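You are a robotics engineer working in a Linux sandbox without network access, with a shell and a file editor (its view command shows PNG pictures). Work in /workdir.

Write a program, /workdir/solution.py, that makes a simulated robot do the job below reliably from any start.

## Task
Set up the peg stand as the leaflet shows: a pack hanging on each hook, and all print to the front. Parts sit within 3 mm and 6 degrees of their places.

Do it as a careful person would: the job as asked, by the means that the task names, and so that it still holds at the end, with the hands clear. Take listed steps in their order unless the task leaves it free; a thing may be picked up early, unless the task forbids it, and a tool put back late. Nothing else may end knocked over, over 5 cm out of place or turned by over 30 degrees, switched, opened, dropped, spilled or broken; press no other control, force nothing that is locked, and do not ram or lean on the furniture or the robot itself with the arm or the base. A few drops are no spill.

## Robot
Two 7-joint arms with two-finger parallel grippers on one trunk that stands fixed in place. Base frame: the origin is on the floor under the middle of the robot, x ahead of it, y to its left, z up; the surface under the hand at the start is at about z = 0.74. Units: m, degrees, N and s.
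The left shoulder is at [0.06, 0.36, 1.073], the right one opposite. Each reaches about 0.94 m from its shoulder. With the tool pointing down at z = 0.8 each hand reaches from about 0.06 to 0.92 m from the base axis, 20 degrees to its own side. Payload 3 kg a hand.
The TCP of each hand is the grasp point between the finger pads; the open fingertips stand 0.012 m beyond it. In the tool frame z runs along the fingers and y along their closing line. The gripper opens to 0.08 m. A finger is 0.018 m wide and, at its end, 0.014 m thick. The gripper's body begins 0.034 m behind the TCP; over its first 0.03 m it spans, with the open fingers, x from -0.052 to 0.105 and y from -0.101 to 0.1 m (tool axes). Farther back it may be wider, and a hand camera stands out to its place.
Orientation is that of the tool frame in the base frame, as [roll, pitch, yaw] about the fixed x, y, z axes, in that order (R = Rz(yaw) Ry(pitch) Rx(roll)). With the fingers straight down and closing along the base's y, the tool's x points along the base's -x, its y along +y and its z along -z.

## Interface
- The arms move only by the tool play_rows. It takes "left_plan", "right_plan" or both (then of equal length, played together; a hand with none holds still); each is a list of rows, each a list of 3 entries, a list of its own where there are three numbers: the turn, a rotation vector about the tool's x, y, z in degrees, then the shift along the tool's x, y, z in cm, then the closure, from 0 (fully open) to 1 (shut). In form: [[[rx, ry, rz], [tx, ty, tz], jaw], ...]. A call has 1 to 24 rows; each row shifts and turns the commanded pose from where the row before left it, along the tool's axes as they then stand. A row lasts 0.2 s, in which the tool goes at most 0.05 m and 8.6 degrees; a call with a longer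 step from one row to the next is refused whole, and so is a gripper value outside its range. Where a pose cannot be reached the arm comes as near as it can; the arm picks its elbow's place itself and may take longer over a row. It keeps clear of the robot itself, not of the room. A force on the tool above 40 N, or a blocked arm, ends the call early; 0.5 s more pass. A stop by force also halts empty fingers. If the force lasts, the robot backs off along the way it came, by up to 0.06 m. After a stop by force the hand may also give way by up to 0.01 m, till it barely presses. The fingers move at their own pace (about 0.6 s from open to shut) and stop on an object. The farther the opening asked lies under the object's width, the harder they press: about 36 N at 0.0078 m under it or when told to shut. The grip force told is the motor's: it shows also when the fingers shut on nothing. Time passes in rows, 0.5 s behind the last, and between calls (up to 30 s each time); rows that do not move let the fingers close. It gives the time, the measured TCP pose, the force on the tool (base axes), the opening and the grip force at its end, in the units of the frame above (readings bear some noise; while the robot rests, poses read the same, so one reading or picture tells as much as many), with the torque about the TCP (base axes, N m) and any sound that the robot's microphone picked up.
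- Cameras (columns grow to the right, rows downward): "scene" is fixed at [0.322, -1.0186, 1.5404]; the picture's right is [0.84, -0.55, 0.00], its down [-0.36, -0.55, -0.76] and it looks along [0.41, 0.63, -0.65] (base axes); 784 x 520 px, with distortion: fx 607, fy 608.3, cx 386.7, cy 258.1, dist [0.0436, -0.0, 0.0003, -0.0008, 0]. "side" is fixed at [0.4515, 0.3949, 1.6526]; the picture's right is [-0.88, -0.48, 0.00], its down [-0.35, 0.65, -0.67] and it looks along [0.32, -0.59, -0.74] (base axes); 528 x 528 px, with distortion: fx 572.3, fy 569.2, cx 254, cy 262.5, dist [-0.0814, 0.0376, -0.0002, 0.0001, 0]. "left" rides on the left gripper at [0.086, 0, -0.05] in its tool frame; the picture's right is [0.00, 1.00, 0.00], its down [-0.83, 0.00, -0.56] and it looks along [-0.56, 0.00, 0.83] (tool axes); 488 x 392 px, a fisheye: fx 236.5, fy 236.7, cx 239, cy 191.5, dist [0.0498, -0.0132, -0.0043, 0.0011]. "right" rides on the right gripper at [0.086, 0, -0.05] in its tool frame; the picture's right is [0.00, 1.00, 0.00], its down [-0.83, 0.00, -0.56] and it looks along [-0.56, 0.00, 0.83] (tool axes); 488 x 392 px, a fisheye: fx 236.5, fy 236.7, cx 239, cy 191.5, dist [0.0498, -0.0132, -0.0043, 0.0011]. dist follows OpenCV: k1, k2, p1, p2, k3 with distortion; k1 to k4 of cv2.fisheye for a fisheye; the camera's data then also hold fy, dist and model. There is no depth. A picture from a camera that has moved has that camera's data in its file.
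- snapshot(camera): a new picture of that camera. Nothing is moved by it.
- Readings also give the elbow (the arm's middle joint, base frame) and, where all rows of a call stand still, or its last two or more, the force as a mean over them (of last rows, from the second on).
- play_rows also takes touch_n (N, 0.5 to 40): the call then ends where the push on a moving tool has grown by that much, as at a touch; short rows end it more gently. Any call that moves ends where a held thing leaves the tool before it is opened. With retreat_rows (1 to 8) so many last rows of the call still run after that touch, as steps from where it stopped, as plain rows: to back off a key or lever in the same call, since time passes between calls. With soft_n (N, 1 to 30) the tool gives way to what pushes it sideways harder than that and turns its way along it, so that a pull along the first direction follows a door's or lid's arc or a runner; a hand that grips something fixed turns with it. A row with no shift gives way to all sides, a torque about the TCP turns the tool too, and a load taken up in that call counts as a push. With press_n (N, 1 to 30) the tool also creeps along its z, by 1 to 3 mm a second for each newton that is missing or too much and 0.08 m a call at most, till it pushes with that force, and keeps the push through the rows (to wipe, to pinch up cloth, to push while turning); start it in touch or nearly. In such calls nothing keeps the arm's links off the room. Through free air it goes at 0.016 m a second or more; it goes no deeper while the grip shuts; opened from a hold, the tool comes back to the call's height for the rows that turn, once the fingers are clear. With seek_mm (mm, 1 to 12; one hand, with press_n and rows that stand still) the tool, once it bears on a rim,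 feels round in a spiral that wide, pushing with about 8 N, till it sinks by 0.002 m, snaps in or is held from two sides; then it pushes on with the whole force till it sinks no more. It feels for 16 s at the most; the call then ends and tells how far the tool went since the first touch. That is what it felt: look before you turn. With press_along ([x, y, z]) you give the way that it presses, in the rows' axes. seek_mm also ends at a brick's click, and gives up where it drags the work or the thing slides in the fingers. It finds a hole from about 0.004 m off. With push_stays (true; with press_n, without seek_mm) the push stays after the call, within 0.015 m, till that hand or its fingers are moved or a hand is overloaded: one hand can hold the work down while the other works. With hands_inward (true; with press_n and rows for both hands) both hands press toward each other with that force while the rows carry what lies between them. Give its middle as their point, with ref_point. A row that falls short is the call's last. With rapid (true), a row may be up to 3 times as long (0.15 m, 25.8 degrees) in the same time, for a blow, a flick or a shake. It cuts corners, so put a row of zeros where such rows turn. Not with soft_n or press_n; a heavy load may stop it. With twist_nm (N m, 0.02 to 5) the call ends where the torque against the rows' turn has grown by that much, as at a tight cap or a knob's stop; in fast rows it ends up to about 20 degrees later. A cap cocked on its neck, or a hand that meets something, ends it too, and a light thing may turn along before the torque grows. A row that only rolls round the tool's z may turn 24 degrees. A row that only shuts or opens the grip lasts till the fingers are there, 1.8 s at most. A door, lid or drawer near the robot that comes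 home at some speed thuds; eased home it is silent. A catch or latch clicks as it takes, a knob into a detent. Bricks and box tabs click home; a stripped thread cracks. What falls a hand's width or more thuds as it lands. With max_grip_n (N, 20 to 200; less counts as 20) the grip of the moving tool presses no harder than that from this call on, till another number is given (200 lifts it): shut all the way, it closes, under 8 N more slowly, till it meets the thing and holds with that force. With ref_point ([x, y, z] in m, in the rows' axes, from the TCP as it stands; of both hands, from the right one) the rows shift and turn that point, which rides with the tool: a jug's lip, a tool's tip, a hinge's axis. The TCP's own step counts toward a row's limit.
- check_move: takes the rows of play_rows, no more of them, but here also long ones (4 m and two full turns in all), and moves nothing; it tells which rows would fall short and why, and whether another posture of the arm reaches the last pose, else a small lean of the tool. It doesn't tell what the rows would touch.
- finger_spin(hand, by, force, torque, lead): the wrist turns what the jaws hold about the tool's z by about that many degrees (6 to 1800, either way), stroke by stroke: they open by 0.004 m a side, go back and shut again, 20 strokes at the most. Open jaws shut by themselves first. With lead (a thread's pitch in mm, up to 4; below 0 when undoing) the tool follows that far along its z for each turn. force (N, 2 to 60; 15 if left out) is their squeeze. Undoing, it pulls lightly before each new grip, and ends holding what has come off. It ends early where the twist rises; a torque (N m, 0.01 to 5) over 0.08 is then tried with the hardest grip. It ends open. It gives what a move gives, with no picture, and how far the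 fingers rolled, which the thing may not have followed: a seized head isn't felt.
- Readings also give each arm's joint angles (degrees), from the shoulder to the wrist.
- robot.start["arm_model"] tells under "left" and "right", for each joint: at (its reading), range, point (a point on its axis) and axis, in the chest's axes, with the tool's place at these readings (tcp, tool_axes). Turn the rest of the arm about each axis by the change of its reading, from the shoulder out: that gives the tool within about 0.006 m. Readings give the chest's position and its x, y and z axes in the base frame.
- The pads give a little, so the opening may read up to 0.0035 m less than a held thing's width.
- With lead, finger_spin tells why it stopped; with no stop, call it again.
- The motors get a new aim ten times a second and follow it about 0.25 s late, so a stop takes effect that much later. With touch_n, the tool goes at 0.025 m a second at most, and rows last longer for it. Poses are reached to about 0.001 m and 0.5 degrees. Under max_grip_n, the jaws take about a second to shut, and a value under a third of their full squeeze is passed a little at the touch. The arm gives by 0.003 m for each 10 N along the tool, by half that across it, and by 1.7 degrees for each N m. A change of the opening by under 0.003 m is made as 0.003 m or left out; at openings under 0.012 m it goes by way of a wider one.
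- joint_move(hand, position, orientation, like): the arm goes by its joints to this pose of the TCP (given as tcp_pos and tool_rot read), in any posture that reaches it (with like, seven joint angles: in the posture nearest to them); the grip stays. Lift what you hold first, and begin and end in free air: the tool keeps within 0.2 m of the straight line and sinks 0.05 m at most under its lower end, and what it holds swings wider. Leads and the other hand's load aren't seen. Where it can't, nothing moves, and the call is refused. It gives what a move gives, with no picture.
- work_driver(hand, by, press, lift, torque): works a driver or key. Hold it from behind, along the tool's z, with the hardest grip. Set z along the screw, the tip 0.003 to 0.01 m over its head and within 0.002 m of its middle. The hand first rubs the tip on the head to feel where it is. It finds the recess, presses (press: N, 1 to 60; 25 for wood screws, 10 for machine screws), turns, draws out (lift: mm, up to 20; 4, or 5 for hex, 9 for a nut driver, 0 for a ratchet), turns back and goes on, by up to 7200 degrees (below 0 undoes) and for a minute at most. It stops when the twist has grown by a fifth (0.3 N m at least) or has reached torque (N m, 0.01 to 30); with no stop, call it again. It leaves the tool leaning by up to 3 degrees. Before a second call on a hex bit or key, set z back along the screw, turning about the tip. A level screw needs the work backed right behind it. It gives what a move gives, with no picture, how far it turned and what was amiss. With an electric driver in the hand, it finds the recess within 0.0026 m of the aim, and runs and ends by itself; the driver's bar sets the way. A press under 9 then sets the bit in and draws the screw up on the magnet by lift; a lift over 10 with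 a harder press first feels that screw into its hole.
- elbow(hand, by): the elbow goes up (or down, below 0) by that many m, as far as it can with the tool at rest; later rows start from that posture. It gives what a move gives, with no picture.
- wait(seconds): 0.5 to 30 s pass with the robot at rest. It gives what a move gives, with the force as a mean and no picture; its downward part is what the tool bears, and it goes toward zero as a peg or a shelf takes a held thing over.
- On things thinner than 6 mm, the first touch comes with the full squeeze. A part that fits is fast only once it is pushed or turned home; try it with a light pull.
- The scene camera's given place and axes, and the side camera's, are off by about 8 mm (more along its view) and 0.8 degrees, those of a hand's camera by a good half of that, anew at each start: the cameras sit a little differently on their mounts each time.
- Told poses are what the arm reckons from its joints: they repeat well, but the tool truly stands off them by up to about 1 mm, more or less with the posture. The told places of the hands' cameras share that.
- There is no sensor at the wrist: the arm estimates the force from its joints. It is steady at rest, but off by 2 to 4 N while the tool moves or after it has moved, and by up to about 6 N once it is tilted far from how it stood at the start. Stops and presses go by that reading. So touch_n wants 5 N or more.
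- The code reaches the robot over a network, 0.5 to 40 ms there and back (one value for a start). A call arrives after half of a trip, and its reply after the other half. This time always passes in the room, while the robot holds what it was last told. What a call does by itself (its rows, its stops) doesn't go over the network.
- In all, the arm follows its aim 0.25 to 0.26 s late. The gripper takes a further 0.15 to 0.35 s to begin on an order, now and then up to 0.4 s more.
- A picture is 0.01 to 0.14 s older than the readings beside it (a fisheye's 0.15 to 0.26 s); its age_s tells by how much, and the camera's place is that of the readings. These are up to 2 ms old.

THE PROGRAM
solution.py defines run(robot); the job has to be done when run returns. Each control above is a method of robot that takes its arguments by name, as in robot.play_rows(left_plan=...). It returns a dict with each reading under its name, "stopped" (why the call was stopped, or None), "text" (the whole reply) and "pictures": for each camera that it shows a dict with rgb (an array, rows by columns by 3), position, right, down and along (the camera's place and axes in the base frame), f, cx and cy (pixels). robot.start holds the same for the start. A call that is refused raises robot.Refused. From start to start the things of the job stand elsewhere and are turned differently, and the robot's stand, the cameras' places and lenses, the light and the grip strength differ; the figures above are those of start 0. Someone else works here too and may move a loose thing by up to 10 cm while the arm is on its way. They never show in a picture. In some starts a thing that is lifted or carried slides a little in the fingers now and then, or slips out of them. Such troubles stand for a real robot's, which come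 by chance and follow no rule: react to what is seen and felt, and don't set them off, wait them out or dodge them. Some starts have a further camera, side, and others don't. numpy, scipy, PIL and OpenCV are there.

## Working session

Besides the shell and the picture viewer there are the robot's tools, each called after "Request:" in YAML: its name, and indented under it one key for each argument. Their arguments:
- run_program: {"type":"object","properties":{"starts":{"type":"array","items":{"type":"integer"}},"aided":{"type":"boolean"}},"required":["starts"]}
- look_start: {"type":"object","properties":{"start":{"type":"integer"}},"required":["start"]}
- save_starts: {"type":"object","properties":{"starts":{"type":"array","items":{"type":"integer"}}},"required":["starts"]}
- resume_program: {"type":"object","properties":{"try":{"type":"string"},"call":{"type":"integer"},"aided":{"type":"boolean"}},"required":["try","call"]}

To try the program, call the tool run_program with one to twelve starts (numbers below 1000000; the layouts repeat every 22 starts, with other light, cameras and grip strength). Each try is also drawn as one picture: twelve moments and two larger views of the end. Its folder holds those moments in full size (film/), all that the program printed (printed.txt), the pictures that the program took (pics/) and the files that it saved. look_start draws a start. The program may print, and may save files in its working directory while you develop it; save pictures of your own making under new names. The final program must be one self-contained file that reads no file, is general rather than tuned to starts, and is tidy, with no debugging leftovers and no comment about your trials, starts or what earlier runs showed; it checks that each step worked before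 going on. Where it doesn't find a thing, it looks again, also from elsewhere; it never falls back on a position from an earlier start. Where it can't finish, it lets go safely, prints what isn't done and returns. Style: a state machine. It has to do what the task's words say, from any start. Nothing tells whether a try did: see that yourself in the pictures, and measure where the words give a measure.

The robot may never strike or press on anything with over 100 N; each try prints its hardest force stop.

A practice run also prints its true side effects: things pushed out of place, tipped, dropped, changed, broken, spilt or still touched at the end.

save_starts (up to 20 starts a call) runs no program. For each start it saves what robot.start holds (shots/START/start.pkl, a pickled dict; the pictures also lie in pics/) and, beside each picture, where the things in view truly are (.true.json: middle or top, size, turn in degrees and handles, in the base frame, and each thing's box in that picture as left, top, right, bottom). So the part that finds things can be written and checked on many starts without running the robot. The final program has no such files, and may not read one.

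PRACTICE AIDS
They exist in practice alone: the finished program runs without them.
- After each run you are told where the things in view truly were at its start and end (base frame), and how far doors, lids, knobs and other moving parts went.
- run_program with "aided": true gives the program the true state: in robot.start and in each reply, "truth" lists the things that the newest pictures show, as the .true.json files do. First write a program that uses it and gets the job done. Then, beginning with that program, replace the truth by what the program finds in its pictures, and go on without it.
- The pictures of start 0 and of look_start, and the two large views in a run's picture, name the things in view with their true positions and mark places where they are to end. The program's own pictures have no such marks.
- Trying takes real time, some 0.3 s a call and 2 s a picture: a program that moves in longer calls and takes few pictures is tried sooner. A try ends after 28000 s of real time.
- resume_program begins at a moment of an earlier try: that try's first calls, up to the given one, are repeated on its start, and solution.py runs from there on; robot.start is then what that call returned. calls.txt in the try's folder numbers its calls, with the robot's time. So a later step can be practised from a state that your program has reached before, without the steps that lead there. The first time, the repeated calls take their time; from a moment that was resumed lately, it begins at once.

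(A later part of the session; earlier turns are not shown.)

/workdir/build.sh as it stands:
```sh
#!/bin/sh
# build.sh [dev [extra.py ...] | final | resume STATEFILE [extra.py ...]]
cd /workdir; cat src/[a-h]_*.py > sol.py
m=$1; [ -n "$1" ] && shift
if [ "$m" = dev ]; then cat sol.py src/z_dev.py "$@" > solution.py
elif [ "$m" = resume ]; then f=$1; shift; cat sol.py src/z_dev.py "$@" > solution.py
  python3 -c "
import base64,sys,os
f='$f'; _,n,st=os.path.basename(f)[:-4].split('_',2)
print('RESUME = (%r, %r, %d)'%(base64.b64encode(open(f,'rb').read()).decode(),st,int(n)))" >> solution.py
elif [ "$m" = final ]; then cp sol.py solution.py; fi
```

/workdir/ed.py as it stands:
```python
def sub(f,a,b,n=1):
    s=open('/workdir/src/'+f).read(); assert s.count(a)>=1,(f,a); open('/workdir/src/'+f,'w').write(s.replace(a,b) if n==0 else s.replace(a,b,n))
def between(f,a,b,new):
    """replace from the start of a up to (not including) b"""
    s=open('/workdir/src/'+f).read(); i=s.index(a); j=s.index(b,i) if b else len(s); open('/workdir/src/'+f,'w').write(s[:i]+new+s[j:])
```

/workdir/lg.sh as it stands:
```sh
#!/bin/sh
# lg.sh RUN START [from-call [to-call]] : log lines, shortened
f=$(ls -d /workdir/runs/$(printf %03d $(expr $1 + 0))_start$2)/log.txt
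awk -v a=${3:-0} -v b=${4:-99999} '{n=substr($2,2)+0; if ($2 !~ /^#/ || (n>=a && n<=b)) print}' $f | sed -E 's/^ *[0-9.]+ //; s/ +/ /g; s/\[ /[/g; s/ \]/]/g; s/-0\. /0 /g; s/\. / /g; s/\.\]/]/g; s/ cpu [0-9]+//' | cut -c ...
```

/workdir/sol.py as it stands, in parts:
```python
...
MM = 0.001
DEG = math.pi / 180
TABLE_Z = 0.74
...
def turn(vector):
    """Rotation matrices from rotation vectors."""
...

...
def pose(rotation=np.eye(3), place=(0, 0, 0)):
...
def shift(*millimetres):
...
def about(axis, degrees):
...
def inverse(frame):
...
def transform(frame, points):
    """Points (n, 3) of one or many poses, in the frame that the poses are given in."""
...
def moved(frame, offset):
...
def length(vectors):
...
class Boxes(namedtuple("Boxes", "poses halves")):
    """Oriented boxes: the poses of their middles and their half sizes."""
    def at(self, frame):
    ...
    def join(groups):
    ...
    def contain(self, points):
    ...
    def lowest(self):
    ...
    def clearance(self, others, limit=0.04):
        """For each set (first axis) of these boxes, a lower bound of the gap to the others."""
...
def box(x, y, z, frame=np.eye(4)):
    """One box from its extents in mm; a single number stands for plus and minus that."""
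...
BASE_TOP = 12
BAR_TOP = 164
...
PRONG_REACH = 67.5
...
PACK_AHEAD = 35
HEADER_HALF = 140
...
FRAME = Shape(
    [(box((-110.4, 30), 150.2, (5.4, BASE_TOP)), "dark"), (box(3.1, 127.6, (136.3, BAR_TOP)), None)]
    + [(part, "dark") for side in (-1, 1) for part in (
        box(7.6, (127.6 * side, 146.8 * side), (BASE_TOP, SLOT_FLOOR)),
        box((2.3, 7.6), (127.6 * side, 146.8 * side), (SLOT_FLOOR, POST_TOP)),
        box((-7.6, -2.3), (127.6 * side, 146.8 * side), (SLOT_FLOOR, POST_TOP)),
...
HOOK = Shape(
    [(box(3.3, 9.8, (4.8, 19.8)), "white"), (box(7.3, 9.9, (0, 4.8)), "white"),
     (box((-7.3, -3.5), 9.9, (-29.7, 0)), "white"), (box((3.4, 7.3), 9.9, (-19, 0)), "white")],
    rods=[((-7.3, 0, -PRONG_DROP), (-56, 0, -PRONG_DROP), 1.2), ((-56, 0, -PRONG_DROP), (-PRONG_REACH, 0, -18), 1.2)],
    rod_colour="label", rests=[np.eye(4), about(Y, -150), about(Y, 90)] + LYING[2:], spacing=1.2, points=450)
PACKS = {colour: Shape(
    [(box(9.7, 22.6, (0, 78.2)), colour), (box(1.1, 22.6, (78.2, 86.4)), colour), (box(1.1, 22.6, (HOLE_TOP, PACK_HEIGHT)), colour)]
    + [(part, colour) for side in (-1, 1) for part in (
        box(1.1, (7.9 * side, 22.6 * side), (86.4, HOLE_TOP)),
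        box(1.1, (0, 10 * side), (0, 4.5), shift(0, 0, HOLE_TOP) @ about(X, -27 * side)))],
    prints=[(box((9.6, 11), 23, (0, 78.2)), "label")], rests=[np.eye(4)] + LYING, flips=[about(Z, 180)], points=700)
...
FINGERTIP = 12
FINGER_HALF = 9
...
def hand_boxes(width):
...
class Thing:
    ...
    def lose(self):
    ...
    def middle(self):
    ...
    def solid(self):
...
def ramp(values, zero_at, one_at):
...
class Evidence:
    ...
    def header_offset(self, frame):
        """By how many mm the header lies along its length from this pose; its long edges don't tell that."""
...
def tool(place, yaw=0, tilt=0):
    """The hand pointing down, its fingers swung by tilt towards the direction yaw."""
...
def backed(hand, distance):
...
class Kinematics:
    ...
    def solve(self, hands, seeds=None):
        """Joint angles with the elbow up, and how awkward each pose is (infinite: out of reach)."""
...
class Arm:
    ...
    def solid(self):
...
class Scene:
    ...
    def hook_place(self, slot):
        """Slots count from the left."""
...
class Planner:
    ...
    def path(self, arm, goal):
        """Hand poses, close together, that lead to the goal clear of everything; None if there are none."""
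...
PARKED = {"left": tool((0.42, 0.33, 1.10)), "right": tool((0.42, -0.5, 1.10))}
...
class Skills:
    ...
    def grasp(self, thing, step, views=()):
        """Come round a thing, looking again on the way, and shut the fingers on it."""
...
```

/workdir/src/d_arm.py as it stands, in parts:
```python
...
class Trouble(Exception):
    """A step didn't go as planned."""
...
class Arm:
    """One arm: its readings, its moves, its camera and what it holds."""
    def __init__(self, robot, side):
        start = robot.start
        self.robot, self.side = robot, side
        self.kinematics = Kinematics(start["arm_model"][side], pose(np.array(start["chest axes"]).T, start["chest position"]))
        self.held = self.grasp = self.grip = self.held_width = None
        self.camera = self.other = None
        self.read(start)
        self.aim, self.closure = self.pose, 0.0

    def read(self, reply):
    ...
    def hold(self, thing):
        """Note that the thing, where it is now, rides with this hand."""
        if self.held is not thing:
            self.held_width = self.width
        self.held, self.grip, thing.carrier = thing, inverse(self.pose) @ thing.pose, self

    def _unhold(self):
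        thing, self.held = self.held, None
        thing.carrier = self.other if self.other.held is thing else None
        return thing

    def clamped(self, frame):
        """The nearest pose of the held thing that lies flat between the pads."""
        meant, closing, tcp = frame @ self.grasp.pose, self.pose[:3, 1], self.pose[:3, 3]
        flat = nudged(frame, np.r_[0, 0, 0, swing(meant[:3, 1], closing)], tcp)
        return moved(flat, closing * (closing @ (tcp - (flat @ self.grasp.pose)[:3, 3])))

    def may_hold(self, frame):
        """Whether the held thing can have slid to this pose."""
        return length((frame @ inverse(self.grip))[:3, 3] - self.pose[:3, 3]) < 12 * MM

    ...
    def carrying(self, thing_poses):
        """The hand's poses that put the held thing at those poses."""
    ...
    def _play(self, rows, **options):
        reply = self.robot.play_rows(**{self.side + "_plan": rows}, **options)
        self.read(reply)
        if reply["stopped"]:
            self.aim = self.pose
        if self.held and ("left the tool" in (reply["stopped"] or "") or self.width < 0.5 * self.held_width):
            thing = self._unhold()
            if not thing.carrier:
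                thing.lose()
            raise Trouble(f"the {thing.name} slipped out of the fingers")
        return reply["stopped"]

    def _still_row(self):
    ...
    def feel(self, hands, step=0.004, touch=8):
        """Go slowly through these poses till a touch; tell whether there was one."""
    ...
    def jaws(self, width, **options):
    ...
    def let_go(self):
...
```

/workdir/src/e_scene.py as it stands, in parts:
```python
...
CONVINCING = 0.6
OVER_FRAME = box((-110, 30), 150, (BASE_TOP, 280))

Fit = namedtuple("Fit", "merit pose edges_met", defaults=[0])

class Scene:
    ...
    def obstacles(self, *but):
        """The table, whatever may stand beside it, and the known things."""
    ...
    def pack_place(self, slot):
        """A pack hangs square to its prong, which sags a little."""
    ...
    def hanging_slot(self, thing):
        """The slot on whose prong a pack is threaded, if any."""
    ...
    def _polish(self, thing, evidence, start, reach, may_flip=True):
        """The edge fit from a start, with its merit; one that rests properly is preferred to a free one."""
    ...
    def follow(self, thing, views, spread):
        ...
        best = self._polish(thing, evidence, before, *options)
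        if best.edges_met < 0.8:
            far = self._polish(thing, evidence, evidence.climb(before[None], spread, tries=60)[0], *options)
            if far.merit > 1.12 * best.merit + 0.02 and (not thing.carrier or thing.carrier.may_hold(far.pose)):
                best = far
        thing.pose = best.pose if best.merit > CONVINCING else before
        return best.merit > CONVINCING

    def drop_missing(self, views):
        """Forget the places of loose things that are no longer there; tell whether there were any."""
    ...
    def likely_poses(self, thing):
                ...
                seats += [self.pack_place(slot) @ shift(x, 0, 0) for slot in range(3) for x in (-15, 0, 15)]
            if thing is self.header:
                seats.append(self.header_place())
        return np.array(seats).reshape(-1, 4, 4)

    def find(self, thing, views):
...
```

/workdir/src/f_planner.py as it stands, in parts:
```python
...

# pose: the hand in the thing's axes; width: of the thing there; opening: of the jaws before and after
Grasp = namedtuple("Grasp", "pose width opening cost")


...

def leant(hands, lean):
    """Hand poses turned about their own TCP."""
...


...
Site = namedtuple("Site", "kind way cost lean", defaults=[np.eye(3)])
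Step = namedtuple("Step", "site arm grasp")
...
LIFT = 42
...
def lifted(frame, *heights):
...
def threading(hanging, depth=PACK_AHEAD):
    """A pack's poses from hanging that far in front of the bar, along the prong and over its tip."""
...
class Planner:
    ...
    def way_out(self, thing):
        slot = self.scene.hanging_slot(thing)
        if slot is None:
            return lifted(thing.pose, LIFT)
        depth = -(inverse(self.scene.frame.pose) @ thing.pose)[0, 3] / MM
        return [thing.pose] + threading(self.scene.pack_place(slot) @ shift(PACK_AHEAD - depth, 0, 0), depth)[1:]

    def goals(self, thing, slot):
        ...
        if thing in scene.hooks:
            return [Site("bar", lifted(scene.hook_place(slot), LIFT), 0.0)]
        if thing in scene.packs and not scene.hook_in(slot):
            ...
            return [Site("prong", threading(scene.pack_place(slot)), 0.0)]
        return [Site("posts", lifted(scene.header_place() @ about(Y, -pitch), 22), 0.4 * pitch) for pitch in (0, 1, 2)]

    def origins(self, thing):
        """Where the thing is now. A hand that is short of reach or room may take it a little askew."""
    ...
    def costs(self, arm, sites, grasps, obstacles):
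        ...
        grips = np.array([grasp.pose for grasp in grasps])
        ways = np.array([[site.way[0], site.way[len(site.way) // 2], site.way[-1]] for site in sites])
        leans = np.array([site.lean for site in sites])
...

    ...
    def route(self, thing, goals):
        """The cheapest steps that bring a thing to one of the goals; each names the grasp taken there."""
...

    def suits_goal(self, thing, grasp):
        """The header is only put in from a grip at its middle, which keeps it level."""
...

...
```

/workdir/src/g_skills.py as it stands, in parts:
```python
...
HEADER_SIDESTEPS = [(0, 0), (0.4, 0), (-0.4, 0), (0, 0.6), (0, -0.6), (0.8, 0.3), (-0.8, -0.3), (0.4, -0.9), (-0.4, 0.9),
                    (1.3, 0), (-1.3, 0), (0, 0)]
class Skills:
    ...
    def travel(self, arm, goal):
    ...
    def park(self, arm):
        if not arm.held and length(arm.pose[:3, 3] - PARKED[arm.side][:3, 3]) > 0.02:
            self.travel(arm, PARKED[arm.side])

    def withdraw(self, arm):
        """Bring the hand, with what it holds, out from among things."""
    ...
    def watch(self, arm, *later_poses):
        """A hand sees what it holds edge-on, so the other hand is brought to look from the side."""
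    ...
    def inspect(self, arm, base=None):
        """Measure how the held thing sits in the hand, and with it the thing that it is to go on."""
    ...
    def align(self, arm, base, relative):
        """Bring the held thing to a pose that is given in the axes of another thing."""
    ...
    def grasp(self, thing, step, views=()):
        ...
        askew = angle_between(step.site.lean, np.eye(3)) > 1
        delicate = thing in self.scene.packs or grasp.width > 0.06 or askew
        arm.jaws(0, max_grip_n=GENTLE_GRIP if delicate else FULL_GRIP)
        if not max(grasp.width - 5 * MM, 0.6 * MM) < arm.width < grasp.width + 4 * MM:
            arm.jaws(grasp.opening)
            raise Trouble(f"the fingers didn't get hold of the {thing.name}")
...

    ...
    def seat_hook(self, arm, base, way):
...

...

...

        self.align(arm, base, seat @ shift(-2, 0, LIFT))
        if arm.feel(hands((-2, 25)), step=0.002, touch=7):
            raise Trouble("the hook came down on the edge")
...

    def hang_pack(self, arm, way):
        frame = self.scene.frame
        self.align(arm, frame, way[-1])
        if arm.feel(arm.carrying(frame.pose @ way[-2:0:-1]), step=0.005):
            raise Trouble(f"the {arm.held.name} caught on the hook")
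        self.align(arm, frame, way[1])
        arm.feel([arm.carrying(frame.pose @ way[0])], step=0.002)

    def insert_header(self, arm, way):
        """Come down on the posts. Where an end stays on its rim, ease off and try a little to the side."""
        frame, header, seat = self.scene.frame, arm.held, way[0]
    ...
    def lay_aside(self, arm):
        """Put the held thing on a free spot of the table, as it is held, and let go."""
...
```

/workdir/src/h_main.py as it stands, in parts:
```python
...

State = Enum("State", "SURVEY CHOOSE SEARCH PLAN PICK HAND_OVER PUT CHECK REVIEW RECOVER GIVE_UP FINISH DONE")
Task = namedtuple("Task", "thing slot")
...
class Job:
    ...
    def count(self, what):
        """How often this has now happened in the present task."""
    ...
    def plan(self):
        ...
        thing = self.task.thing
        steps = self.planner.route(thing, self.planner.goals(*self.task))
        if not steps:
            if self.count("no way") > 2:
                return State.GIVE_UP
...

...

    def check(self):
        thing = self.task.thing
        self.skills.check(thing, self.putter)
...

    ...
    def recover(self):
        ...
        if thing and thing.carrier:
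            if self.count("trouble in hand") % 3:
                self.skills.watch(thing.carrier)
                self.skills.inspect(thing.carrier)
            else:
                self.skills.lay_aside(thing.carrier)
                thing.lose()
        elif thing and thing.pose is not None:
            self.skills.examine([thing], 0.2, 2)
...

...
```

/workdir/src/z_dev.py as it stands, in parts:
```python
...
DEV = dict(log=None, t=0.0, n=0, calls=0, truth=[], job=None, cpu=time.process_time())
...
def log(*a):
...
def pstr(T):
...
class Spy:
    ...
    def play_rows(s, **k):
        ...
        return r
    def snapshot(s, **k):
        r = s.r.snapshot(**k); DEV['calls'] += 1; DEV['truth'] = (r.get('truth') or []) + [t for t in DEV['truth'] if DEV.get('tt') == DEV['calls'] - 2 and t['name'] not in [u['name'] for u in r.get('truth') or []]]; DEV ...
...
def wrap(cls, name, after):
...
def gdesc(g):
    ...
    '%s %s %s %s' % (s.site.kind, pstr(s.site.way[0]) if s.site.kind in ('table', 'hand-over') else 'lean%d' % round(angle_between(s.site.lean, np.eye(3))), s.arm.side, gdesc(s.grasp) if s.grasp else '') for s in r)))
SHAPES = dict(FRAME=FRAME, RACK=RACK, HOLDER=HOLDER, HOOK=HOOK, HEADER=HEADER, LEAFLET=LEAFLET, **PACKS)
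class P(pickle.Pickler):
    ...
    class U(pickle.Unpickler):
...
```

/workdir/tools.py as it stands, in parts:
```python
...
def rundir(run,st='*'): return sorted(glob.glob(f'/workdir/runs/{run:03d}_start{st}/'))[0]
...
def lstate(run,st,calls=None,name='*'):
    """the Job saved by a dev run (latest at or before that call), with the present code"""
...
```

```bash
cd /workdir && for x in "16 0" "16 3" "17 5" "17 8" "17 15" "17 17"; do echo "== $x"; ./lg.sh $x | grep -E -A7 "left the tool" | grep -E "STOP|LOST|find" | cut -c1-190 | head -8; ./lg.sh $x | grep -E "find .*\)\[" | tail -n +12 | head -3| cut -c1-190;  ./lg.sh $x | grep -E "find frame" | head -1 | cut -c1-120; done
```

```text
== 16 0
#132 STOP right stopped in row 14 (right hand): the held thing left the tool; the commanded pose is now the measured one F [1.6, 1.0, 1.9] ['heard: thud']
#132 LOST hook (0.7262 -0.1761 0.9454)[-0.2 0.5 -0.3]
#141 find hook [37, 38, 39] [1.05, 0.33, 0.3, 0.42] (0.7425 -0.1258 0.7524)[91 10.5 78.2] ERR [-1.5 0.4 1.9] yaw 89.2 tilt 90.9/90
#26 find frame [1, 2, 3, 4, 5] [1.68, 1.68, 1.68] (0.7931 -0.3020 0.7374)[0 0.5 0.1] ERR [-5.9 -2.1 -2.2] yaw 0.1 tilt 0
== 16 3
#82 STOP right stopped in row 15 (right hand): the held thing left the tool; the commanded pose is now the measured one F [0.1, -0.8, -0.1] ['heard: thud']
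#82 LOST hook (0.7340 -0.2336 0.9462)[0 -0.2 -0.3]
#91 find hook [22, 23, 24] [0.84, 0.59, 0.64, 0.77] (0.7997 -0.3351 0.9063)[-0.6 0.5 0.2] ERR [-0.4 -1.2 1.5] yaw 0.2 tilt 0.8/0
#130 STOP right stopped in row 5 (right hand): the held thing left the tool; the commanded pose is now the measured one F [1.6, 0.9, -0.8] []
#130 LOST hook (0.7999 -0.2507 0.9273)[0.1 -0.3 -0.2]
#140 find hook [34, 35, 36] [1.39] (0.7999 -0.2499 0.9057)[1.1 -1.8 0.6] ERR [0.1 -0.1 -0.2] yaw -0.4 tilt 2.1/1
#140 find hook [34, 35, 36] [1.39] (0.7999 -0.2499 0.9057)[1.1 -1.8 0.6] ERR [0.1 -0.1 -0.2] yaw -0.4 tilt 2.1/1
#26 find frame [1, 2, 3, 4, 5] [1.83, 1.83, 1.83] (0.7985 -0.2484 0.7431)[0.1 0 -0.2] ERR [-1.4 1.5 3.2] yaw -0.2 tilt 0
== 17 5
#150 STOP right stopped in row 5 (right hand): the held thing left the tool; the commanded pose is now the measured one F [-0.5, -2.6, 0.7] ['heard: thud']
#150 LOST hook (0.7968 -0.1647 0.9376)[0.1 0 0]
#162 find hook [42, 43, 44] [1.76, 1.74, 1.74, 1.27] (0.7597 -0.1591 0.7726)[-179.9 -30 -161.2] ERR [0.7 0.1 -0.1] yaw 179.8 tilt 150.0/149
#26 find frame [1, 2, 3, 4, 5] [1.78, 1.78, 1.78, 1.11] (0.8024 -0.2485 0.7386)[0 -0.1 0.1] ERR [2.3 1.4 -1.5] yaw 0.1 t
== 17 8
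#96 STOP right stopped in row 4 (right hand): the held thing left the tool; the commanded pose is now the measured one F [1.0, 0.7, 3.3] []
#96 LOST hook (0.7096 0.1486 0.9333)[0.3 -0.1 -1]
#106 find hook [27, 28, 29] [1.63, 1.03] (0.7092 0.1583 0.7902)[0.1 -0.7 -1] ERR [-0.7 1.8 -0.2] yaw -1.0 tilt 0.8/1
#26 find frame [1, 2, 3, 4, 5] [1.67, 1.67, 1.09, 1.08] (0.7980 -0.1513 0.7326)[-0.1 0.1 -0.1] ERR [-1.8 -0.9 -7.3] yaw 
== 17 15
#82 STOP right stopped in row 7 (right hand): the held thing left the tool; the commanded pose is now the measured one F [2.2, 0.6, -1.8] []
#82 LOST hook (0.7108 -0.0002 0.8149)[0.5 -0.6 -0.6]
#91 find hook [22, 23, 24] [1.64, 1.25, 0.93, 1.17] (0.7093 -0.0006 0.7903)[0.1 -0.4 0.5] ERR [-0.7 0.2 1.1] yaw 0.5 tilt 0.4/1
#26 find frame [1, 2, 3, 4, 5] [1.79, 1.79, 1.79, 1.18] (0.7977 -0.2995 0.7385)[-0.1 0.3 0.2] ERR [-1.7 0.5 -1.3] yaw 0.
== 17 17
#216 STOP right stopped in row 12 (right hand): the held thing left the tool; the commanded pose is now the measured one F [-1.7, 0.4, 0.6] ['heard: thud']
#216 LOST blue pack (0.6461 -0.3189 0.9650)[6.7 10 -63]
#225 find blue pack [55, 56, 57] [1.72, 1.72, 1.01, 1.07] (0.6913 -0.3086 0.7642)[-75.2 -8.1 -62] ERR [-0.3 0.1 0.6] yaw 28.0 tilt 75.4/75
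#241 STOP right stopped in row 20 (right hand): the held thing left the tool; the commanded pose is now the measured one F [-3.1, -0.5, -0.5] ['heard: thud']
#241 LOST blue pack (0.6551 -0.5926 1.0011)[-86.8 0.5 -133.4]
#250 find blue pack [61, 62, 63] [1.93, 1.47] (0.6566 -0.5670 0.7633)[-90.1 -0.1 -115.6] ERR [-0.6 0.1 0.3] yaw -0.6 tilt 90.1/90
#250 find blue pack [61, 62, 63] [1.93, 1.47] (0.6566 -0.5670 0.7633)[-90.1 -0.1 -115.6] ERR [-0.6 0.1 0.3] yaw -0.6 tilt 90.1/90
#26 find frame [1, 2, 3, 4, 5] [1.89, 1.89, 1.89, 1.89] (0.8473 -0.2000 0.7392)[0.2 0.1 0.1] ERR [-2.4 -0.4 -0.7] yaw 0.
```

```bash
cd /workdir && cat > t_drop.py <<'E'
"""own toy physics: where do dropped things come to rest (frame axes)?"""
import sys; sys.path.insert(0,'/workdir')
from tools import *
import sol as S, mujoco
from scipy.spatial.transform import Rotation as R
def geoms(B,extra=''):
    return ''.join('<geom type="box" pos="%f %f %f" quat="%f %f %f %f" size="%f %f %f" %s/>'%(*T[:3,3],*np.roll(R.from_matrix(T[:3,:3]).as_quat(),1),*h,extra) for T,h in zip(*B))
def model(shape,statics,mu,damp):
    return mujoco.MjModel.from_xml_string(f'''<mujoco><option timestep="0.001" cone="elliptic"/><default><geom friction="{mu}" solref="0.005 {damp}"/></default><worldbody><geom type="plane" size="1 1 1"/>{geoms(statics)}
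    <body><freejoint/>{geoms(shape.solid,'density="%d"'%(1100 if shape is S.HOOK else 400))}</body></worldbody></mujoco>''')
def drop(m,T,v):
    d=mujoco.MjData(m); d.qpos[:3]=T[:3,3]; d.qpos[3:]=np.roll(R.from_matrix(T[:3,:3]).as_quat(),1); d.qvel[:6]=v
    mujoco.mj_step(m,d,2000); return S.pose(R.from_quat(np.roll(d.qpos[3:],-1)).as_matrix(),d.qpos[:3].copy())
rng=np.random.default_rng(0); out={'hook':[],'pack':[]}
for k in range(300):
    kind='hook' if k<200 else 'pack'; slot=rng.integers(3); y=(1-slot)*85; st=[S.FRAME.solid]
    hooks=[s for s in range(3) if s>slot or kind=='pack']; st+=[S.HOOK.solid.at(S.shift(0,(1-s)*85,S.BAR_TOP)) for s in hooks]
    if kind=='hook':
        if rng.random()<.5: T=S.shift(rng.uniform(-140,0),y,S.BAR_TOP+50); v=[rng.uniform(0,.12),0,0]
        else: T=S.shift(rng.normal(-2,1),y+rng.normal()*.7,S.BAR_TOP+rng.uniform(24,50)); v=[0,0,0]
        sh=S.HOOK
    else:
        st+=[S.PACKS['red'].solid.at(S.shift(-35,(1-s)*85,45.4)) for s in range(slot)]
        T=S.shift(rng.uniform(-140,-68),y,53); v=[rng.uniform(0,.05),0,0]; sh=S.PACKS['red']
    T=T@S.pose(S.turn(rng.normal(size=3)*.03))
    P=drop(model(sh,S.Boxes.join(st),rng.uniform(.4,.9),rng.uniform(.5,1)),T,np.r_[v,rng.normal(size=3)*.5]); out[kind].append((slot,P))
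pickle.dump(out,open('tmp/drops.pkl','wb'))
for kind,sh in (('hook',S.HOOK),('pack',S.PACKS['red'])):
    M=np.array([S.transform(P,sh.middle[None])[0] for _,P in out[kind]])*1e3; U=np.array([P[2,:3] for _,P in out[kind]]); low=M[:,2]<80
    print(kind,'low',low.sum(),'x hist',np.histogram(M[low,0],[-999,-110,-80,-60,-45,-30,-15,0,15,30,999])[0])
    from collections import Counter
    print(Counter(tuple((u*2).round().astype(int).tolist()) for u in U[low]).most_common(8)); print('high',Counter(tuple((u*2).round().astype(int).tolist()) for u in U[~low]).most_common(5))
E
time python t_drop.py
```

```text
hook low 188 x hist [69 12 13 28 20 12  8 10  1 15]
[((-2, 0, 0), 107), ((0, 2, 0), 24), ((0, -2, 0), 23), ((1, 0, -2), 12), ((-2, 0, 1), 6), ((0, 0, 2), 4), ((-1, 0, 1), 3), ((-1, 0, -2), 2)]
high [((0, 0, 2), 9), ((0, -1, 2), 2), ((0, 1, 2), 1)]
pack low 99 x hist [52 29 12  0  2  1  1  2  0  0]
[((0, 0, 2), 51), ((2, 0, 0), 32), ((-2, 0, 0), 10), ((0, 2, 0), 2), ((-1, 0, 2), 2), ((2, -1, 0), 1), ((0, -2, 0), 1)]
high [((0, 0, 2), 1)]
real	0m9.191s
user	0m8.774s
sys	0m0.129s
```

```bash
cd /workdir && cat > tmp/e.py <<'E'
from ed import *
sub('e_scene.py','''        if best.edges_met < 0.8:
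            far =''','''        if thing is self.header:
            spread = block_diag(np.eye(3) - np.outer(before[:3, 1], before[:3, 1]), np.eye(3)) @ spread
        if best.edges_met < 0.8:
            far =''')
sub('e_scene.py','''                best = far
''','''                best = far
        offset = evidence.header_offset(best.pose) if thing is self.header else 0
        if abs(offset) > 3:
            best = self._polish(thing, evidence, best.pose @ shift(0, offset, 0), *options)
''')
# ways
sub('f_planner.py','''        slot = self.scene.hanging_slot(thing)
        if slot is None:
            return lifted(thing.pose, LIFT)
        depth = -(inverse(self.scene.frame.pose) @ thing.pose)[0, 3] / MM
        return [thing.pose] + threading(self.scene.pack_place(slot) @ shift(PACK_AHEAD - depth, 0, 0), depth)[1:]
''','''        """The thing's poses till it is free: off its prong, out from under the bar, or just up."""
        frame, slot = self.scene.frame.pose, self.scene.hanging_slot(thing)
        if slot is not None:
            depth = -(inverse(frame) @ thing.pose)[0, 3] / MM
            return [thing.pose] + threading(self.scene.pack_place(slot) @ shift(PACK_AHEAD - depth, 0, 0), depth)[1:]
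        if not UNDER_BAR.at(frame).contain(thing.middle[None])[0]:
            return lifted(thing.pose, LIFT)
        ahead = transform(inverse(frame) @ thing.pose, thing.shape.corners)[:, 0].max() + (PRONG_REACH + 15) * MM
        way = lifted(thing.pose, 5)
        return way + lifted(moved(way[1], -ahead * frame[:3, 0]), LIFT / 2)
''')
sub('e_scene.py','''OVER_FRAME = box((-110, 30), 150, (BASE_TOP, 280))
''','''OVER_FRAME = box((-110, 30), 150, (BASE_TOP, 280))
UNDER_BAR = box((-90, 40), 128, (0, 110))
''')
sub('f_planner.py','''ways = np.array([[site.way[0], site.way[len(site.way) // 2], site.way[-1]] for site in sites])''',
'''ways = np.array([[site.way[0], site.way[(len(site.way) - 1) // 2], site.way[-1]] for site in sites])''')
sub('f_planner.py','''def leant(hands, lean):''','''def rough_grasps(thing):
    """Pinches of whatever part is in reach. They fix nothing of the thing's pose, and only serve to shift it."""
    points = transform(thing.pose, np.concatenate([thing.shape.points[::3], thing.shape.edge_points[::3]]))
    spots = [points[0]]
    for _ in range(24):
        spots.append(points[length(points[:, None] - spots).min(1).argmax()])
    turns = np.array([tool((0, 0, 0), yaw, tilt) for yaw in range(0, 360, 15) for tilt in (-55, -45, -30, -15, 0, 15, 26, 34, 44, 55)])
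    hands = np.concatenate([moved(turns, spot - 4 * MM * turns[:, :3, 2]) for spot in spots])
    tips = hands[:, 2, 3] + (FINGERTIP * hands[:, 2, 2] - FINGER_HALF * abs(hands[:, 2, 0])) * MM
    hands[:, 2, 3] += np.maximum(max(thing.solid.lowest(), TABLE_Z) + 2 * MM - tips, 0)
    found = []
    for hand in hands:
        x, y, z = transform(inverse(hand), points).T / MM
        pinched = (abs(x) < FINGER_HALF) & (abs(z - 1) < FINGERTIP - 1)
        if pinched.any():
            low, high = y[pinched].min(), y[pinched].max()
            margin = np.minimum(FINGER_HALF - abs(x), FINGERTIP - z)
            hold = min(margin[pinched & (y < low + 1.5)].max(), margin[pinched & (y > high - 1.5)].max())
            hand = hand @ shift(0, (low + high) / 2, 0)
            opening = min(15 * math.ceil((high - low + 16) / 15), 80)
            cost = 3 * ramp(hold, 7, 2) + 20 * length(hand[:3, 3] - thing.middle)
            if hold > 2 and high - low < 72:
                found.append(Grasp(inverse(thing.pose) @ hand, (high - low) * MM, opening * MM, cost, rough=True))
    return found


def leant(hands, lean):''')
sub('f_planner.py','''Grasp = namedtuple("Grasp", "pose width opening cost")''','''Grasp = namedtuple("Grasp", "pose width opening cost rough", defaults=[False])''')
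sub('f_planner.py','''    def suits_goal(self, thing, grasp):''','''    def shifting(self, thing):
        """The step that takes a thing which no planned grasp suits, to lay it down in the open; or None."""
        site, grasps, options = self.origins(thing)[0], rough_grasps(thing), []
        for arm in self.arms if grasps else ():
            costs = self.costs(arm, [site], grasps, self.scene.obstacles(thing))[0]
            options += [(cost + grasp.cost, Step(site, arm, grasp)) for cost, grasp in zip(costs, grasps) if np.isfinite(cost)]
        for _, step in sorted(options, key=lambda option: option[0]):
            hands = np.array([backed(step.grasp.pose, back) for back in (0, 0.01, 0.025)])
            if hand_boxes(step.grasp.opening).at(hands).clearance(thing.shape.solid).min() > 2.5 * MM:
                return step
        return None

    def suits_goal(self, thing, grasp):''')
E
python tmp/e.py; ./build.sh; cat > t_fall2.py <<'E'
import sys; sys.path.insert(0,'/workdir')
from tools import *
import time
kind=sys.argv[1]; a,b=int(sys.argv[2]),int(sys.argv[3]); rough_only=len(sys.argv)>4
D=pickle.load(open('tmp/drops.pkl','rb'))[kind]
def cases():
    k=0
    for slot,P in D:
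        S,_=sys.modules.get('devsol') and (sys.modules['devsol'],0) or lstate(16,'1',30)
        sh=S.HOOK if kind=='hook' else S.PACKS['red']; m=S.transform(P,sh.middle[None])[0]*1e3
        if m[2]>80 or not -110<m[0]<40 or abs(m[1])>170: continue
        k+=1
        if not a<=k<b: continue
        run,st=[(16,'1'),(16,'2'),(17,'12')][k%3]
        key=(run,st,slot)
        if key not in C:
            for f in sorted(glob.glob(rundir(run,st)+'state_*_plan.bin')):
                S,job=lstate(run,st,int(f.split('state_')[1][:4]),'plan')
                if kind in job.task.thing.name and job.task.slot==slot and not job.task.thing.carrier: break
            C[key]=job
        job=C[key]; S.DEV['log']=open('/dev/null','w'); th=job.task.thing; th.pose=job.scene.frame.pose@P
        for arm in job.skills.arms: arm.pose=S.PARKED[arm.side]; arm.joints=arm.kinematics.solve(arm.pose[None])[0][0]
        yield k,S,job,th,slot,m
C={}
if __name__=='__main__':
  n=[0,0,0]
  for k,S,job,th,slot,m in cases():
    t=time.time(); r=None if rough_only else job.planner.route(th,job.planner.goals(*job.task)); t1=time.time()
    d=None if r else job.planner.shifting(th); n[0 if r else 1 if d else 2]+=1
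    H=d and th.pose@d.grasp.pose
    print(k,'slot',slot,m[:2].round(),'up',th.pose[2,:3].round(1),'-x->',-th.pose[:2,0].round(1),'%.0f+%.0fs'%(t1-t,time.time()-t1), '-'.join(s.site.kind[:4]+s.arm.side[0] for s in r) if r else d and 'ROUGH %s w%.0f c%.1f tcp%s z%s x%s'%(d.arm.side[0],d.grasp.width*1e3,d.grasp.cost,((H[:3,3]-job.scene.frame.pose[:3,3])*1e3).round(),H[:3,2].round(1),H[:3,0].round(1)),flush=True)
  print(kind,'route/rough/none',n)
E
(timeout 560 python t_fall2.py hook 1 25 > tmp/f1.txt &) ; timeout 560 python t_fall2.py hook 25 49 > tmp/f2.txt; sleep 10; cat tmp/f1.txt tmp/f2.txt | sed -E 's/ +/ /g; s/\[ /[/g; s/ \]/]/g; s/-0\. /0 /g; s/\. / /g; s/\.\]/]/g' | cut -c1-140
```

```text
1 slot 1 [-67 -1] up [-1 0 0] -x-> [0 -0] 0+3s ROUGH r w2 c0.6 tcp[-64 15 49] z[0.5 -0.5 -0.7] x[0.5 -0.5 0.7]
2 slot 1 [-48 30] up [0 -1 -0] -x-> [-0.6 0.8] 0+1s ROUGH r w29 c0.4 tcp[-47 27 36] z[0.3 -0.1 -1] x[-0.9 0.3 -0.3]
3 slot 2 [-53 -77] up [0 1 -0] -x-> [-0.2 1] 0+2s ROUGH r w8 c1.3 tcp[-77 -85 36] z[0 0 -1] x[-1 0 -0]
4 slot 1 [-27 -29] up [-1 0 -0] -x-> [0 -0] 0+2s ROUGH r w2 c0.6 tcp[-36 -14 50] z[0.5 -0.1 -0.8] x[-0.8 0.2 -0.6]
5 slot 1 [12 -7] up [-1 0 0] -x-> [0 0] 0+1s None
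6 slot 1 [-100 -25] up [0 1 0] -x-> [-0.8 -0.6] 0+2s ROUGH r w2 c3.1 tcp[-159 -54 29] z[0.3 0.4 -0.9] x[0.4 0.7 0.5]
7 slot 2 [9 -82] up [-1 0 0] -x-> [0 0] 0+2s ROUGH r w20 c0.5 tcp[-16 -81 30] z[0.6 0 -0.8] x[-0.8 0 -0.6]
8 slot 2 [-32 -120] up [-1 0 0] -x-> [0 0] 0+1s ROUGH r w2 c0.8 tcp[-36 -104 59] z[0.5 -0.1 -0.8] x[-0.8 0.2 -0.6]
9 slot 2 [-32 -67] up [-1 0 -0] -x-> [0 0] 0+2s ROUGH r w2 c0.8 tcp[-48 -72 60] z[0.3 0 -1] x[-1 0 -0.3]
10 slot 2 [-92 -80] up [0.5 0 -0.9] -x-> [0.7 0.5] 28+0s origr-handl-handr-barr
11 slot 1 [-30 -7] up [0 1 -0] -x-> [0.3 0.9] 23+0s origr-rackr-rackr-barr
12 slot 0 [-36 73] up [-1 0 0] -x-> [0 0] 0+2s ROUGH r w2 c0.8 tcp[-52 80 59] z[0.4 -0.1 -0.9] x[-0.9 0.2 -0.4]
13 slot 1 [6 10] up [-1 0 0] -x-> [0 -0] 0+2s None
14 slot 1 [-8 -20] up [-1 0 0] -x-> [0 0] 0+1s ROUGH r w2 c1.1 tcp[-16 -5 73] z[0.8 -0.2 -0.6] x[0.6 -0.1 0.8]
15 slot 0 [-48 46] up [0 1 0] -x-> [-0.9 -0.5] 0+2s None
16 slot 1 [-51 54] up [0 -1 0] -x-> [-0.1 -1] 13+0s origr-tablr-rackr-barr
17 slot 2 [38 -106] up [-0.4 0 -0.9] -x-> [0.6 -0.6] 0+1s None
18 slot 1 [-55 -0] up [-1 0 0] -x-> [0 0] 0+2s ROUGH r w1 c1.4 tcp[-68 0 91] z[0.2 -0.1 -1] x[-0.9 0.2 -0.3]
19 slot 1 [-41 -24] up [-1 0 0] -x-> [0 -0] 0+2s ROUGH r w23 c0.7 tcp[-54 -25 30] z[0.4 0 -0.9] x[-0.9 0 -0.4]
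20 slot 2 [-77 -51] up [-1 0 0] -x-> [0 0] 11+0s origr-handl-handr-barr
21 slot 0 [-30 82] up [-1 0 0] -x-> [0 0] 0+2s ROUGH r w2 c0.8 tcp[-47 85 59] z[0.4 -0.1 -0.9] x[-0.9 0.2 -0.4]
22 slot 1 [-19 47] up [0 -1 -0] -x-> [-0.7 0.7] 0+1s ROUGH r w27 c0.7 tcp[-19 43 35] z[0.4 0 -0.9] x[-0.9 0 -0.4]
23 slot 1 [-37 6] up [-1 0 0] -x-> [0 0] 14+0s origr-handl-handr-rackr-barr
24 slot 1 [-49 16] up [-1 0 -0] -x-> [0 0] 0+2s ROUGH r w3 c4.1 tcp[-52 3 90] z[0.5 -0.1 -0.9] x[0.8 -0.2 0.5]
hook route/rough/none [5, 15, 4]
25 slot 0 [-27 89] up [0 -1 0] -x-> [0.4 -0.9] 0+1s ROUGH r w26 c0.2 tcp[-28 93 29] z[0.5 -0.1 -0.8] x[-0.8 0.2 -0.6]
26 slot 1 [0 -6] up [-1 0 0] -x-> [0 0] 0+2s ROUGH r w21 c0.5 tcp[-24 -1 30] z[0.5 -0.1 -0.8] x[-0.8 0.2 -0.6]
27 slot 2 [12 -92] up [-1 0 0] -x-> [0 0] 0+1s None
28 slot 0 [-48 99] up [0 1 0] -x-> [0.3 0.9] 17+0s origr-rackr-barr
29 slot 1 [-26 -8] up [-1 0 0] -x-> [0 0] 0+2s ROUGH r w2 c0.6 tcp[-41 1 50] z[0.5 -0.1 -0.8] x[-0.8 0.2 -0.6]
30 slot 2 [-1 -89] up [-1 0 0] -x-> [0 0] 0+2s ROUGH r w0 c1.3 tcp[-16 -86 89] z[0.8 -0.2 -0.6] x[0.6 -0.1 0.8]
31 slot 0 [11 50] up [-1 0 -0] -x-> [0 -0] 0+2s None
32 slot 2 [-78 -42] up [0 -1 0] -x-> [-0.5 0.9] 32+2s ROUGH r w49 c0.2 tcp[-77 -40 34] z[0.4 -0.6 -0.7] x[0.4 -0.6 0.7]
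33 slot 1 [-89 -55] up [-1 0 -0] -x-> [0 0] 0+3s ROUGH r w2 c0.6 tcp[-102 -66 50] z[0.3 0.4 -0.9] x[0.4 0.8 0.5]
34 slot 2 [8 -84] up [-1 0 0] -x-> [0 0] 0+1s ROUGH r w20 c0.5 tcp[-17 -84 30] z[0.6 0 -0.8] x[-0.8 0 -0.6]
35 slot 1 [-13 -15] up [-1 0 0] -x-> [0 0] 0+2s ROUGH r w2 c1.0 tcp[-18 1 73] z[0.8 -0.2 -0.6] x[0.6 -0.1 0.8]
36 slot 0 [-51 116] up [-1 0 0] -x-> [0 0] 0+2s ROUGH r w21 c0.3 tcp[-62 113 30] z[0.2 0.1 -1] x[-0.9 -0.3 -0.3]
37 slot 0 [-64 42] up [0 1 -0] -x-> [-0.6 -0.8] 17+0s origr-tablr-handl-rackr-barr
38 slot 0 [-46 80] up [0 -1 0] -x-> [0.1 -1] 14+0s origr-rackr-barr
39 slot 2 [-94 -84] up [0.5 0 -0.9] -x-> [0.9 -0] 31+2s ROUGH r w20 c0.1 tcp[-92 -84 36] z[0 0 -1] x[-1 0 -0]
40 slot 2 [-92 -100] up [-1 0 0] -x-> [0 0] 0+2s ROUGH r w2 c0.6 tcp[-96 -83 50] z[0.4 -0.4 -0.9] x[0.6 -0.6 0.5]
41 slot 1 [-26 -12] up [-1 0 0] -x-> [0 0] 0+2s ROUGH r w2 c0.6 tcp[-43 -8 50] z[0.5 -0.1 -0.8] x[-0.8 0.2 -0.6]
42 slot 1 [11 -9] up [-1 0 0] -x-> [0 0] 0+1s None
43 slot 2 [-68 -76] up [-1 0 0] -x-> [0 0] 0+2s ROUGH r w2 c0.8 tcp[-83 -81 60] z[0 0 -1] x[-1 0.3 -0]
44 slot 0 [-32 80] up [-1 0 -0] -x-> [0 0] 0+2s ROUGH r w2 c0.6 tcp[-50 80 50] z[0.5 -0.1 -0.8] x[-0.8 0.2 -0.6]
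45 slot 2 [-48 -112] up [-1 0 0] -x-> [0 0] 0+2s ROUGH r w2 c0.8 tcp[-52 -97 60] z[0.3 0 -1] x[-1 0 -0.3]
46 slot 2 [-54 -98] up [-1 0 0] -x-> [0 0] 13+0s origr-handl-handr-barr
47 slot 1 [5 2] up [-1 0 0] -x-> [0 0] 0+1s ROUGH r w22 c1.6 tcp[-20 5 29] z[0.5 -0.1 -0.8] x[-0.8 0.2 -0.6]
48 slot 1 [-69 -14] up [-1 0 0] -x-> [0 0] 0+2s ROUGH r w1 c1.4 tcp[-79 -5 91] z[0.2 -0.1 -1] x[-0.9 0.3 -0.3]
hook route/rough/none [4, 17, 3]devsol:2182: UserWarning: Gimbal lock detected. Setting third angle to zero since it is not possible to uniquely determine all angles.
```

```bash
cd /workdir && cat > tmp/e.py <<'E'
from ed import *
# slips
sub('d_arm.py','''        if self.held and ("left the tool" in (reply["stopped"] or "") or self.width < 0.5 * self.held_width):
            thing = self._unhold()
            if not thing.carrier:
                thing.lose()
            raise Trouble(f"the {thing.name} slipped out of the fingers")
        return reply["stopped"]
''','''        if self.held and ("left the tool" in (reply["stopped"] or "") or self.width < self.grasp.least_width):
            thing = self.held
            self.let_go()
            if not thing.carrier:
                thing.lose()
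            raise Trouble(f"the {thing.name} slipped out of the fingers")
        return reply["stopped"]
''')
sub('d_arm.py','''        if self.held is not thing:
            self.held_width = self.width
''','')
sub('d_arm.py','self.held = self.grasp = self.grip = self.held_width = None','self.held = self.grasp = self.grip = None')
sub('d_arm.py','''    def _unhold(self):
        thing, self.held = self.held, None
        thing.carrier = self.other if self.other.held is thing else None
        return thing

''','')
sub('d_arm.py','''        self._unhold()
        self.jaws(self.grasp.opening)
''','''        thing, self.held = self.held, None
        thing.carrier = self.other if self.other.held is thing else None
        self.jaws(self.grasp.opening)

    def straighten(self):
        """Bring the elbow back over the arm where it has swung far round. The hand must be in free air."""
        if abs(self.joints[2]) > 40 * DEG:
            (joints,), _ = self.kinematics.solve(self.pose[None])
            angles = Rotation.from_matrix(self.pose[:3, :3]).as_euler("xyz", degrees=True)
            self.read(self.robot.joint_move(hand=self.side, position=self.pose[:3, 3].tolist(), orientation=angles.tolist(),
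                                            like=(joints / DEG).tolist()))
            self.aim = self.pose
''')
sub('f_planner.py','''# pose: the hand in the thing's axes; width: of the thing there; opening: of the jaws before and after
Grasp = namedtuple("Grasp", "pose width opening cost rough", defaults=[False])
''','''class Grasp(namedtuple("Grasp", "pose width opening cost rough", defaults=[False])):
    """The hand in the thing's axes, the thing's width there, and the jaws' opening before and after."""

    @property
    def least_width(self):
        """Jaws that shut further than this have lost the thing."""
        return 0.5 * MM if self.rough else max(0.3 * self.width, self.width - 12 * MM)
''')
sub('f_planner.py','''        """The step that takes a thing which no planned grasp suits, to lay it down in the open; or None."""''','''        """The step, as a route, that takes a thing which no planned grasp suits, to lay it down in the open."""''')
sub('f_planner.py','''                return step
        return None

    def suits_goal''','''                return [step]
        return None

    def suits_goal''')
sub('f_planner.py','''Site("bar", lifted(scene.hook_place(slot), LIFT), 0.0)''','''Site("bar", lifted(scene.hook_place(slot), LIFT + 6), 0.0)''')
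sub('f_planner.py','''about(Y, -pitch), 22), 0.4 * pitch)''','''about(Y, -pitch), 22, 38), 0.4 * pitch)''')
sub('f_planner.py','''ways = np.array([[site.way[0], site.way[(len(site.way) - 1) // 2], site.way[-1]] for site in sites])''',
'''ways = np.array([[site.way[0], site.way[len(site.way) // 2], site.way[-1]] for site in sites])''')
sub('g_skills.py','''            self.travel(arm, PARKED[arm.side])
''','''            self.travel(arm, PARKED[arm.side])
            arm.straighten()
''')
sub('g_skills.py','''        delicate = thing in self.scene.packs or grasp.width > 0.06 or askew
''','''        delicate = thing in self.scene.packs or grasp.width > 0.06 or askew or grasp.rough
''')
sub('g_skills.py','''        if not max(grasp.width - 5 * MM, 0.6 * MM) < arm.width < grasp.width + 4 * MM:
''','''        if arm.width < grasp.least_width or abs(arm.width - grasp.width) > 4.5 * MM and not grasp.rough:
''')
sub('g_skills.py','''        self.align(arm, base, seat @ shift(-2, 0, LIFT))
''','''        self.align(arm, base, way[-1] @ shift(-2, 0, 0))
''')
sub('g_skills.py','''        self.align(arm, frame, way[-1])
        for back, left in HEADER_SIDESTEPS:
            now = inverse(frame.pose @ seat) @ header.pose
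            height, slope = now[2, 3] / MM, now[2, 1]
            higher_end = height + HEADER_HALF * abs(slope)
            if higher_end < 2.5:
                return
''','''        self.align(arm, frame, way[2])
        arm.feel([arm.carrying(frame.pose @ way[1])], step=0.003)
        self.align(arm, frame, way[1])
        for back, left in HEADER_SIDESTEPS:
            now = inverse(frame.pose @ seat) @ header.pose
            height, slope = now[2, 3] / MM, now[2, 1]
            higher_end = height + HEADER_HALF * abs(slope)
            if higher_end < 2.5:
                return
            if abs(now[1, 3]) > 5 * MM:
                break
''')
sub('h_main.py','PICK HAND_OVER PUT CHECK','PICK HAND_OVER PUT LAY_ASIDE CHECK')
sub('h_main.py','''        steps = self.planner.route(thing, self.planner.goals(*self.task))
        if not steps:
''','''        if thing.carrier and thing.carrier.grasp.rough:
            return State.LAY_ASIDE
        steps = self.planner.route(thing, self.planner.goals(*self.task))
        if not steps and thing.carrier:
            return State.LAY_ASIDE
        steps = steps or self.planner.shifting(thing)
        if not steps:
''')
sub('h_main.py','''    def check(self):
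''','''    def lay_aside(self):
        thing = self.task.thing
        self.skills.lay_aside(thing.carrier)
        thing.lose()
        return State.CHOOSE

    def check(self):
''')
sub('h_main.py','''            if self.count("trouble in hand") % 3:
                self.skills.watch(thing.carrier)
                self.skills.inspect(thing.carrier)
            else:
                self.skills.lay_aside(thing.carrier)
                thing.lose()
''','''            if self.count("trouble in hand") % 3 == 0 or thing.carrier.grasp.rough:
                return State.LAY_ASIDE
            self.skills.watch(thing.carrier)
            self.skills.inspect(thing.carrier)
''')
sub('z_dev.py','''    def snapshot(s, **k):''','''    def joint_move(s, **k):
        r = s.r.joint_move(**k); DEV['calls'] += 1; log('   joint_move', k['hand'], np.round(k['like']), '->', r[k['hand'] + '_joint angles'], r['stopped']); return r
    def snapshot(s, **k):''')
sub('z_dev.py','''SHAPES = dict(''','''wrap(Planner, 'shifting', lambda r, p, t: log('   shifting', r and (r[0].arm.side, pstr(t.pose @ r[0].grasp.pose), 'w %.0f' % (r[0].grasp.width * 1e3), gdesc(r[0].grasp))))
SHAPES = dict(''')
E
python tmp/e.py
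cat > src/x_inject.py <<'E'

# ---- practice: let things fall on purpose, to try the recovery
CHANCE = dict(hook=1.0, pack=0.0, header=0.0); STOP_AFTER = None; SEED = 0
_play0 = Arm._play
def _play(arm, rows, **o):
    th = arm.held
    if th is None or arm.other.held: return _play0(arm, rows, **o)
    sc = DEV['job'].scene; rng = DEV.setdefault('rng', np.random.default_rng(int(abs(arm.camera.focal[0]) * 1000) + SEED)); plans = DEV.setdefault('plans', {})
    kind = th.name.split()[-1]; key = (kind, DEV['job'].task.slot)
    if key not in plans:
        u = rng.random()
        plans[key] = None if rng.random() > CHANCE[kind] else ['way', rng.uniform(0.05, {'header': 1.0}.get(kind, 0.6))] if u < {'hook': .15, 'pack': .4, 'header': .6}[kind] else \
            ['x', rng.uniform(-130, -5 if kind != 'pack' else -70)] if u < .6 or kind != 'hook' else ['z', rng.uniform(25, 46)]
    p = plans[key]
    if p is None: return _play0(arm, rows, **o)
    T = arm.pose
    for k, (r, t, c) in enumerate(rows):
        T = T @ pose(turn(np.array(r) * DEG), np.array(t) / 100); x, y, z = (inverse(sc.frame.pose) @ T @ arm.grip)[:3, 3] * 1e3
        if p[0] == 'way': p[1] -= length(np.array(t)) / 100
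        near = DEV.get('staged') == key and abs(y) < 100
        if x < -125 and abs(y) < 100 and z > 30: DEV['staged'] = key
        if p[0] == 'way' and p[1] < 0 or p[0] == 'x' and near and x > p[1] or p[0] == 'z' and near and x > -8 and z - BAR_TOP < p[1]:
            plans[key] = None; log('INJECT', th.name, p[0], np.round([x, y, z]))
            side = arm.side + '_plan'; still = [0, 0, 0]
            arm.robot.play_rows(**{side: rows[:k + 1]}, **o)
            arm.robot.play_rows(**{side: [[still, still, max(0, 1 - (arm.width + 0.012) / 0.08)]] * 5})
            real = arm.robot.play_rows
            arm.robot.play_rows = lambda **k: (arm.robot.__dict__.pop('play_rows'), dict(real(**k), stopped='left the tool'))[1]
            return _play0(arm, [[still, still, max(0, 1 - (arm.width + 0.012) / 0.08)]])
    return _play0(arm, rows, **o)
Arm._play = _play
def _at_plan(job):
    if STOP_AFTER and STOP_AFTER(job): log('STOPPED FOR PRACTICE'); raise SystemError('stop')
DEV['at_plan'] = _at_plan
E
echo "STOP_AFTER = lambda job: job.task.thing not in job.scene.hooks" > tmp/x.py
./build.sh dev src/x_inject.py tmp/x.py; python -c "import solution"
```

```text
(no output)
```

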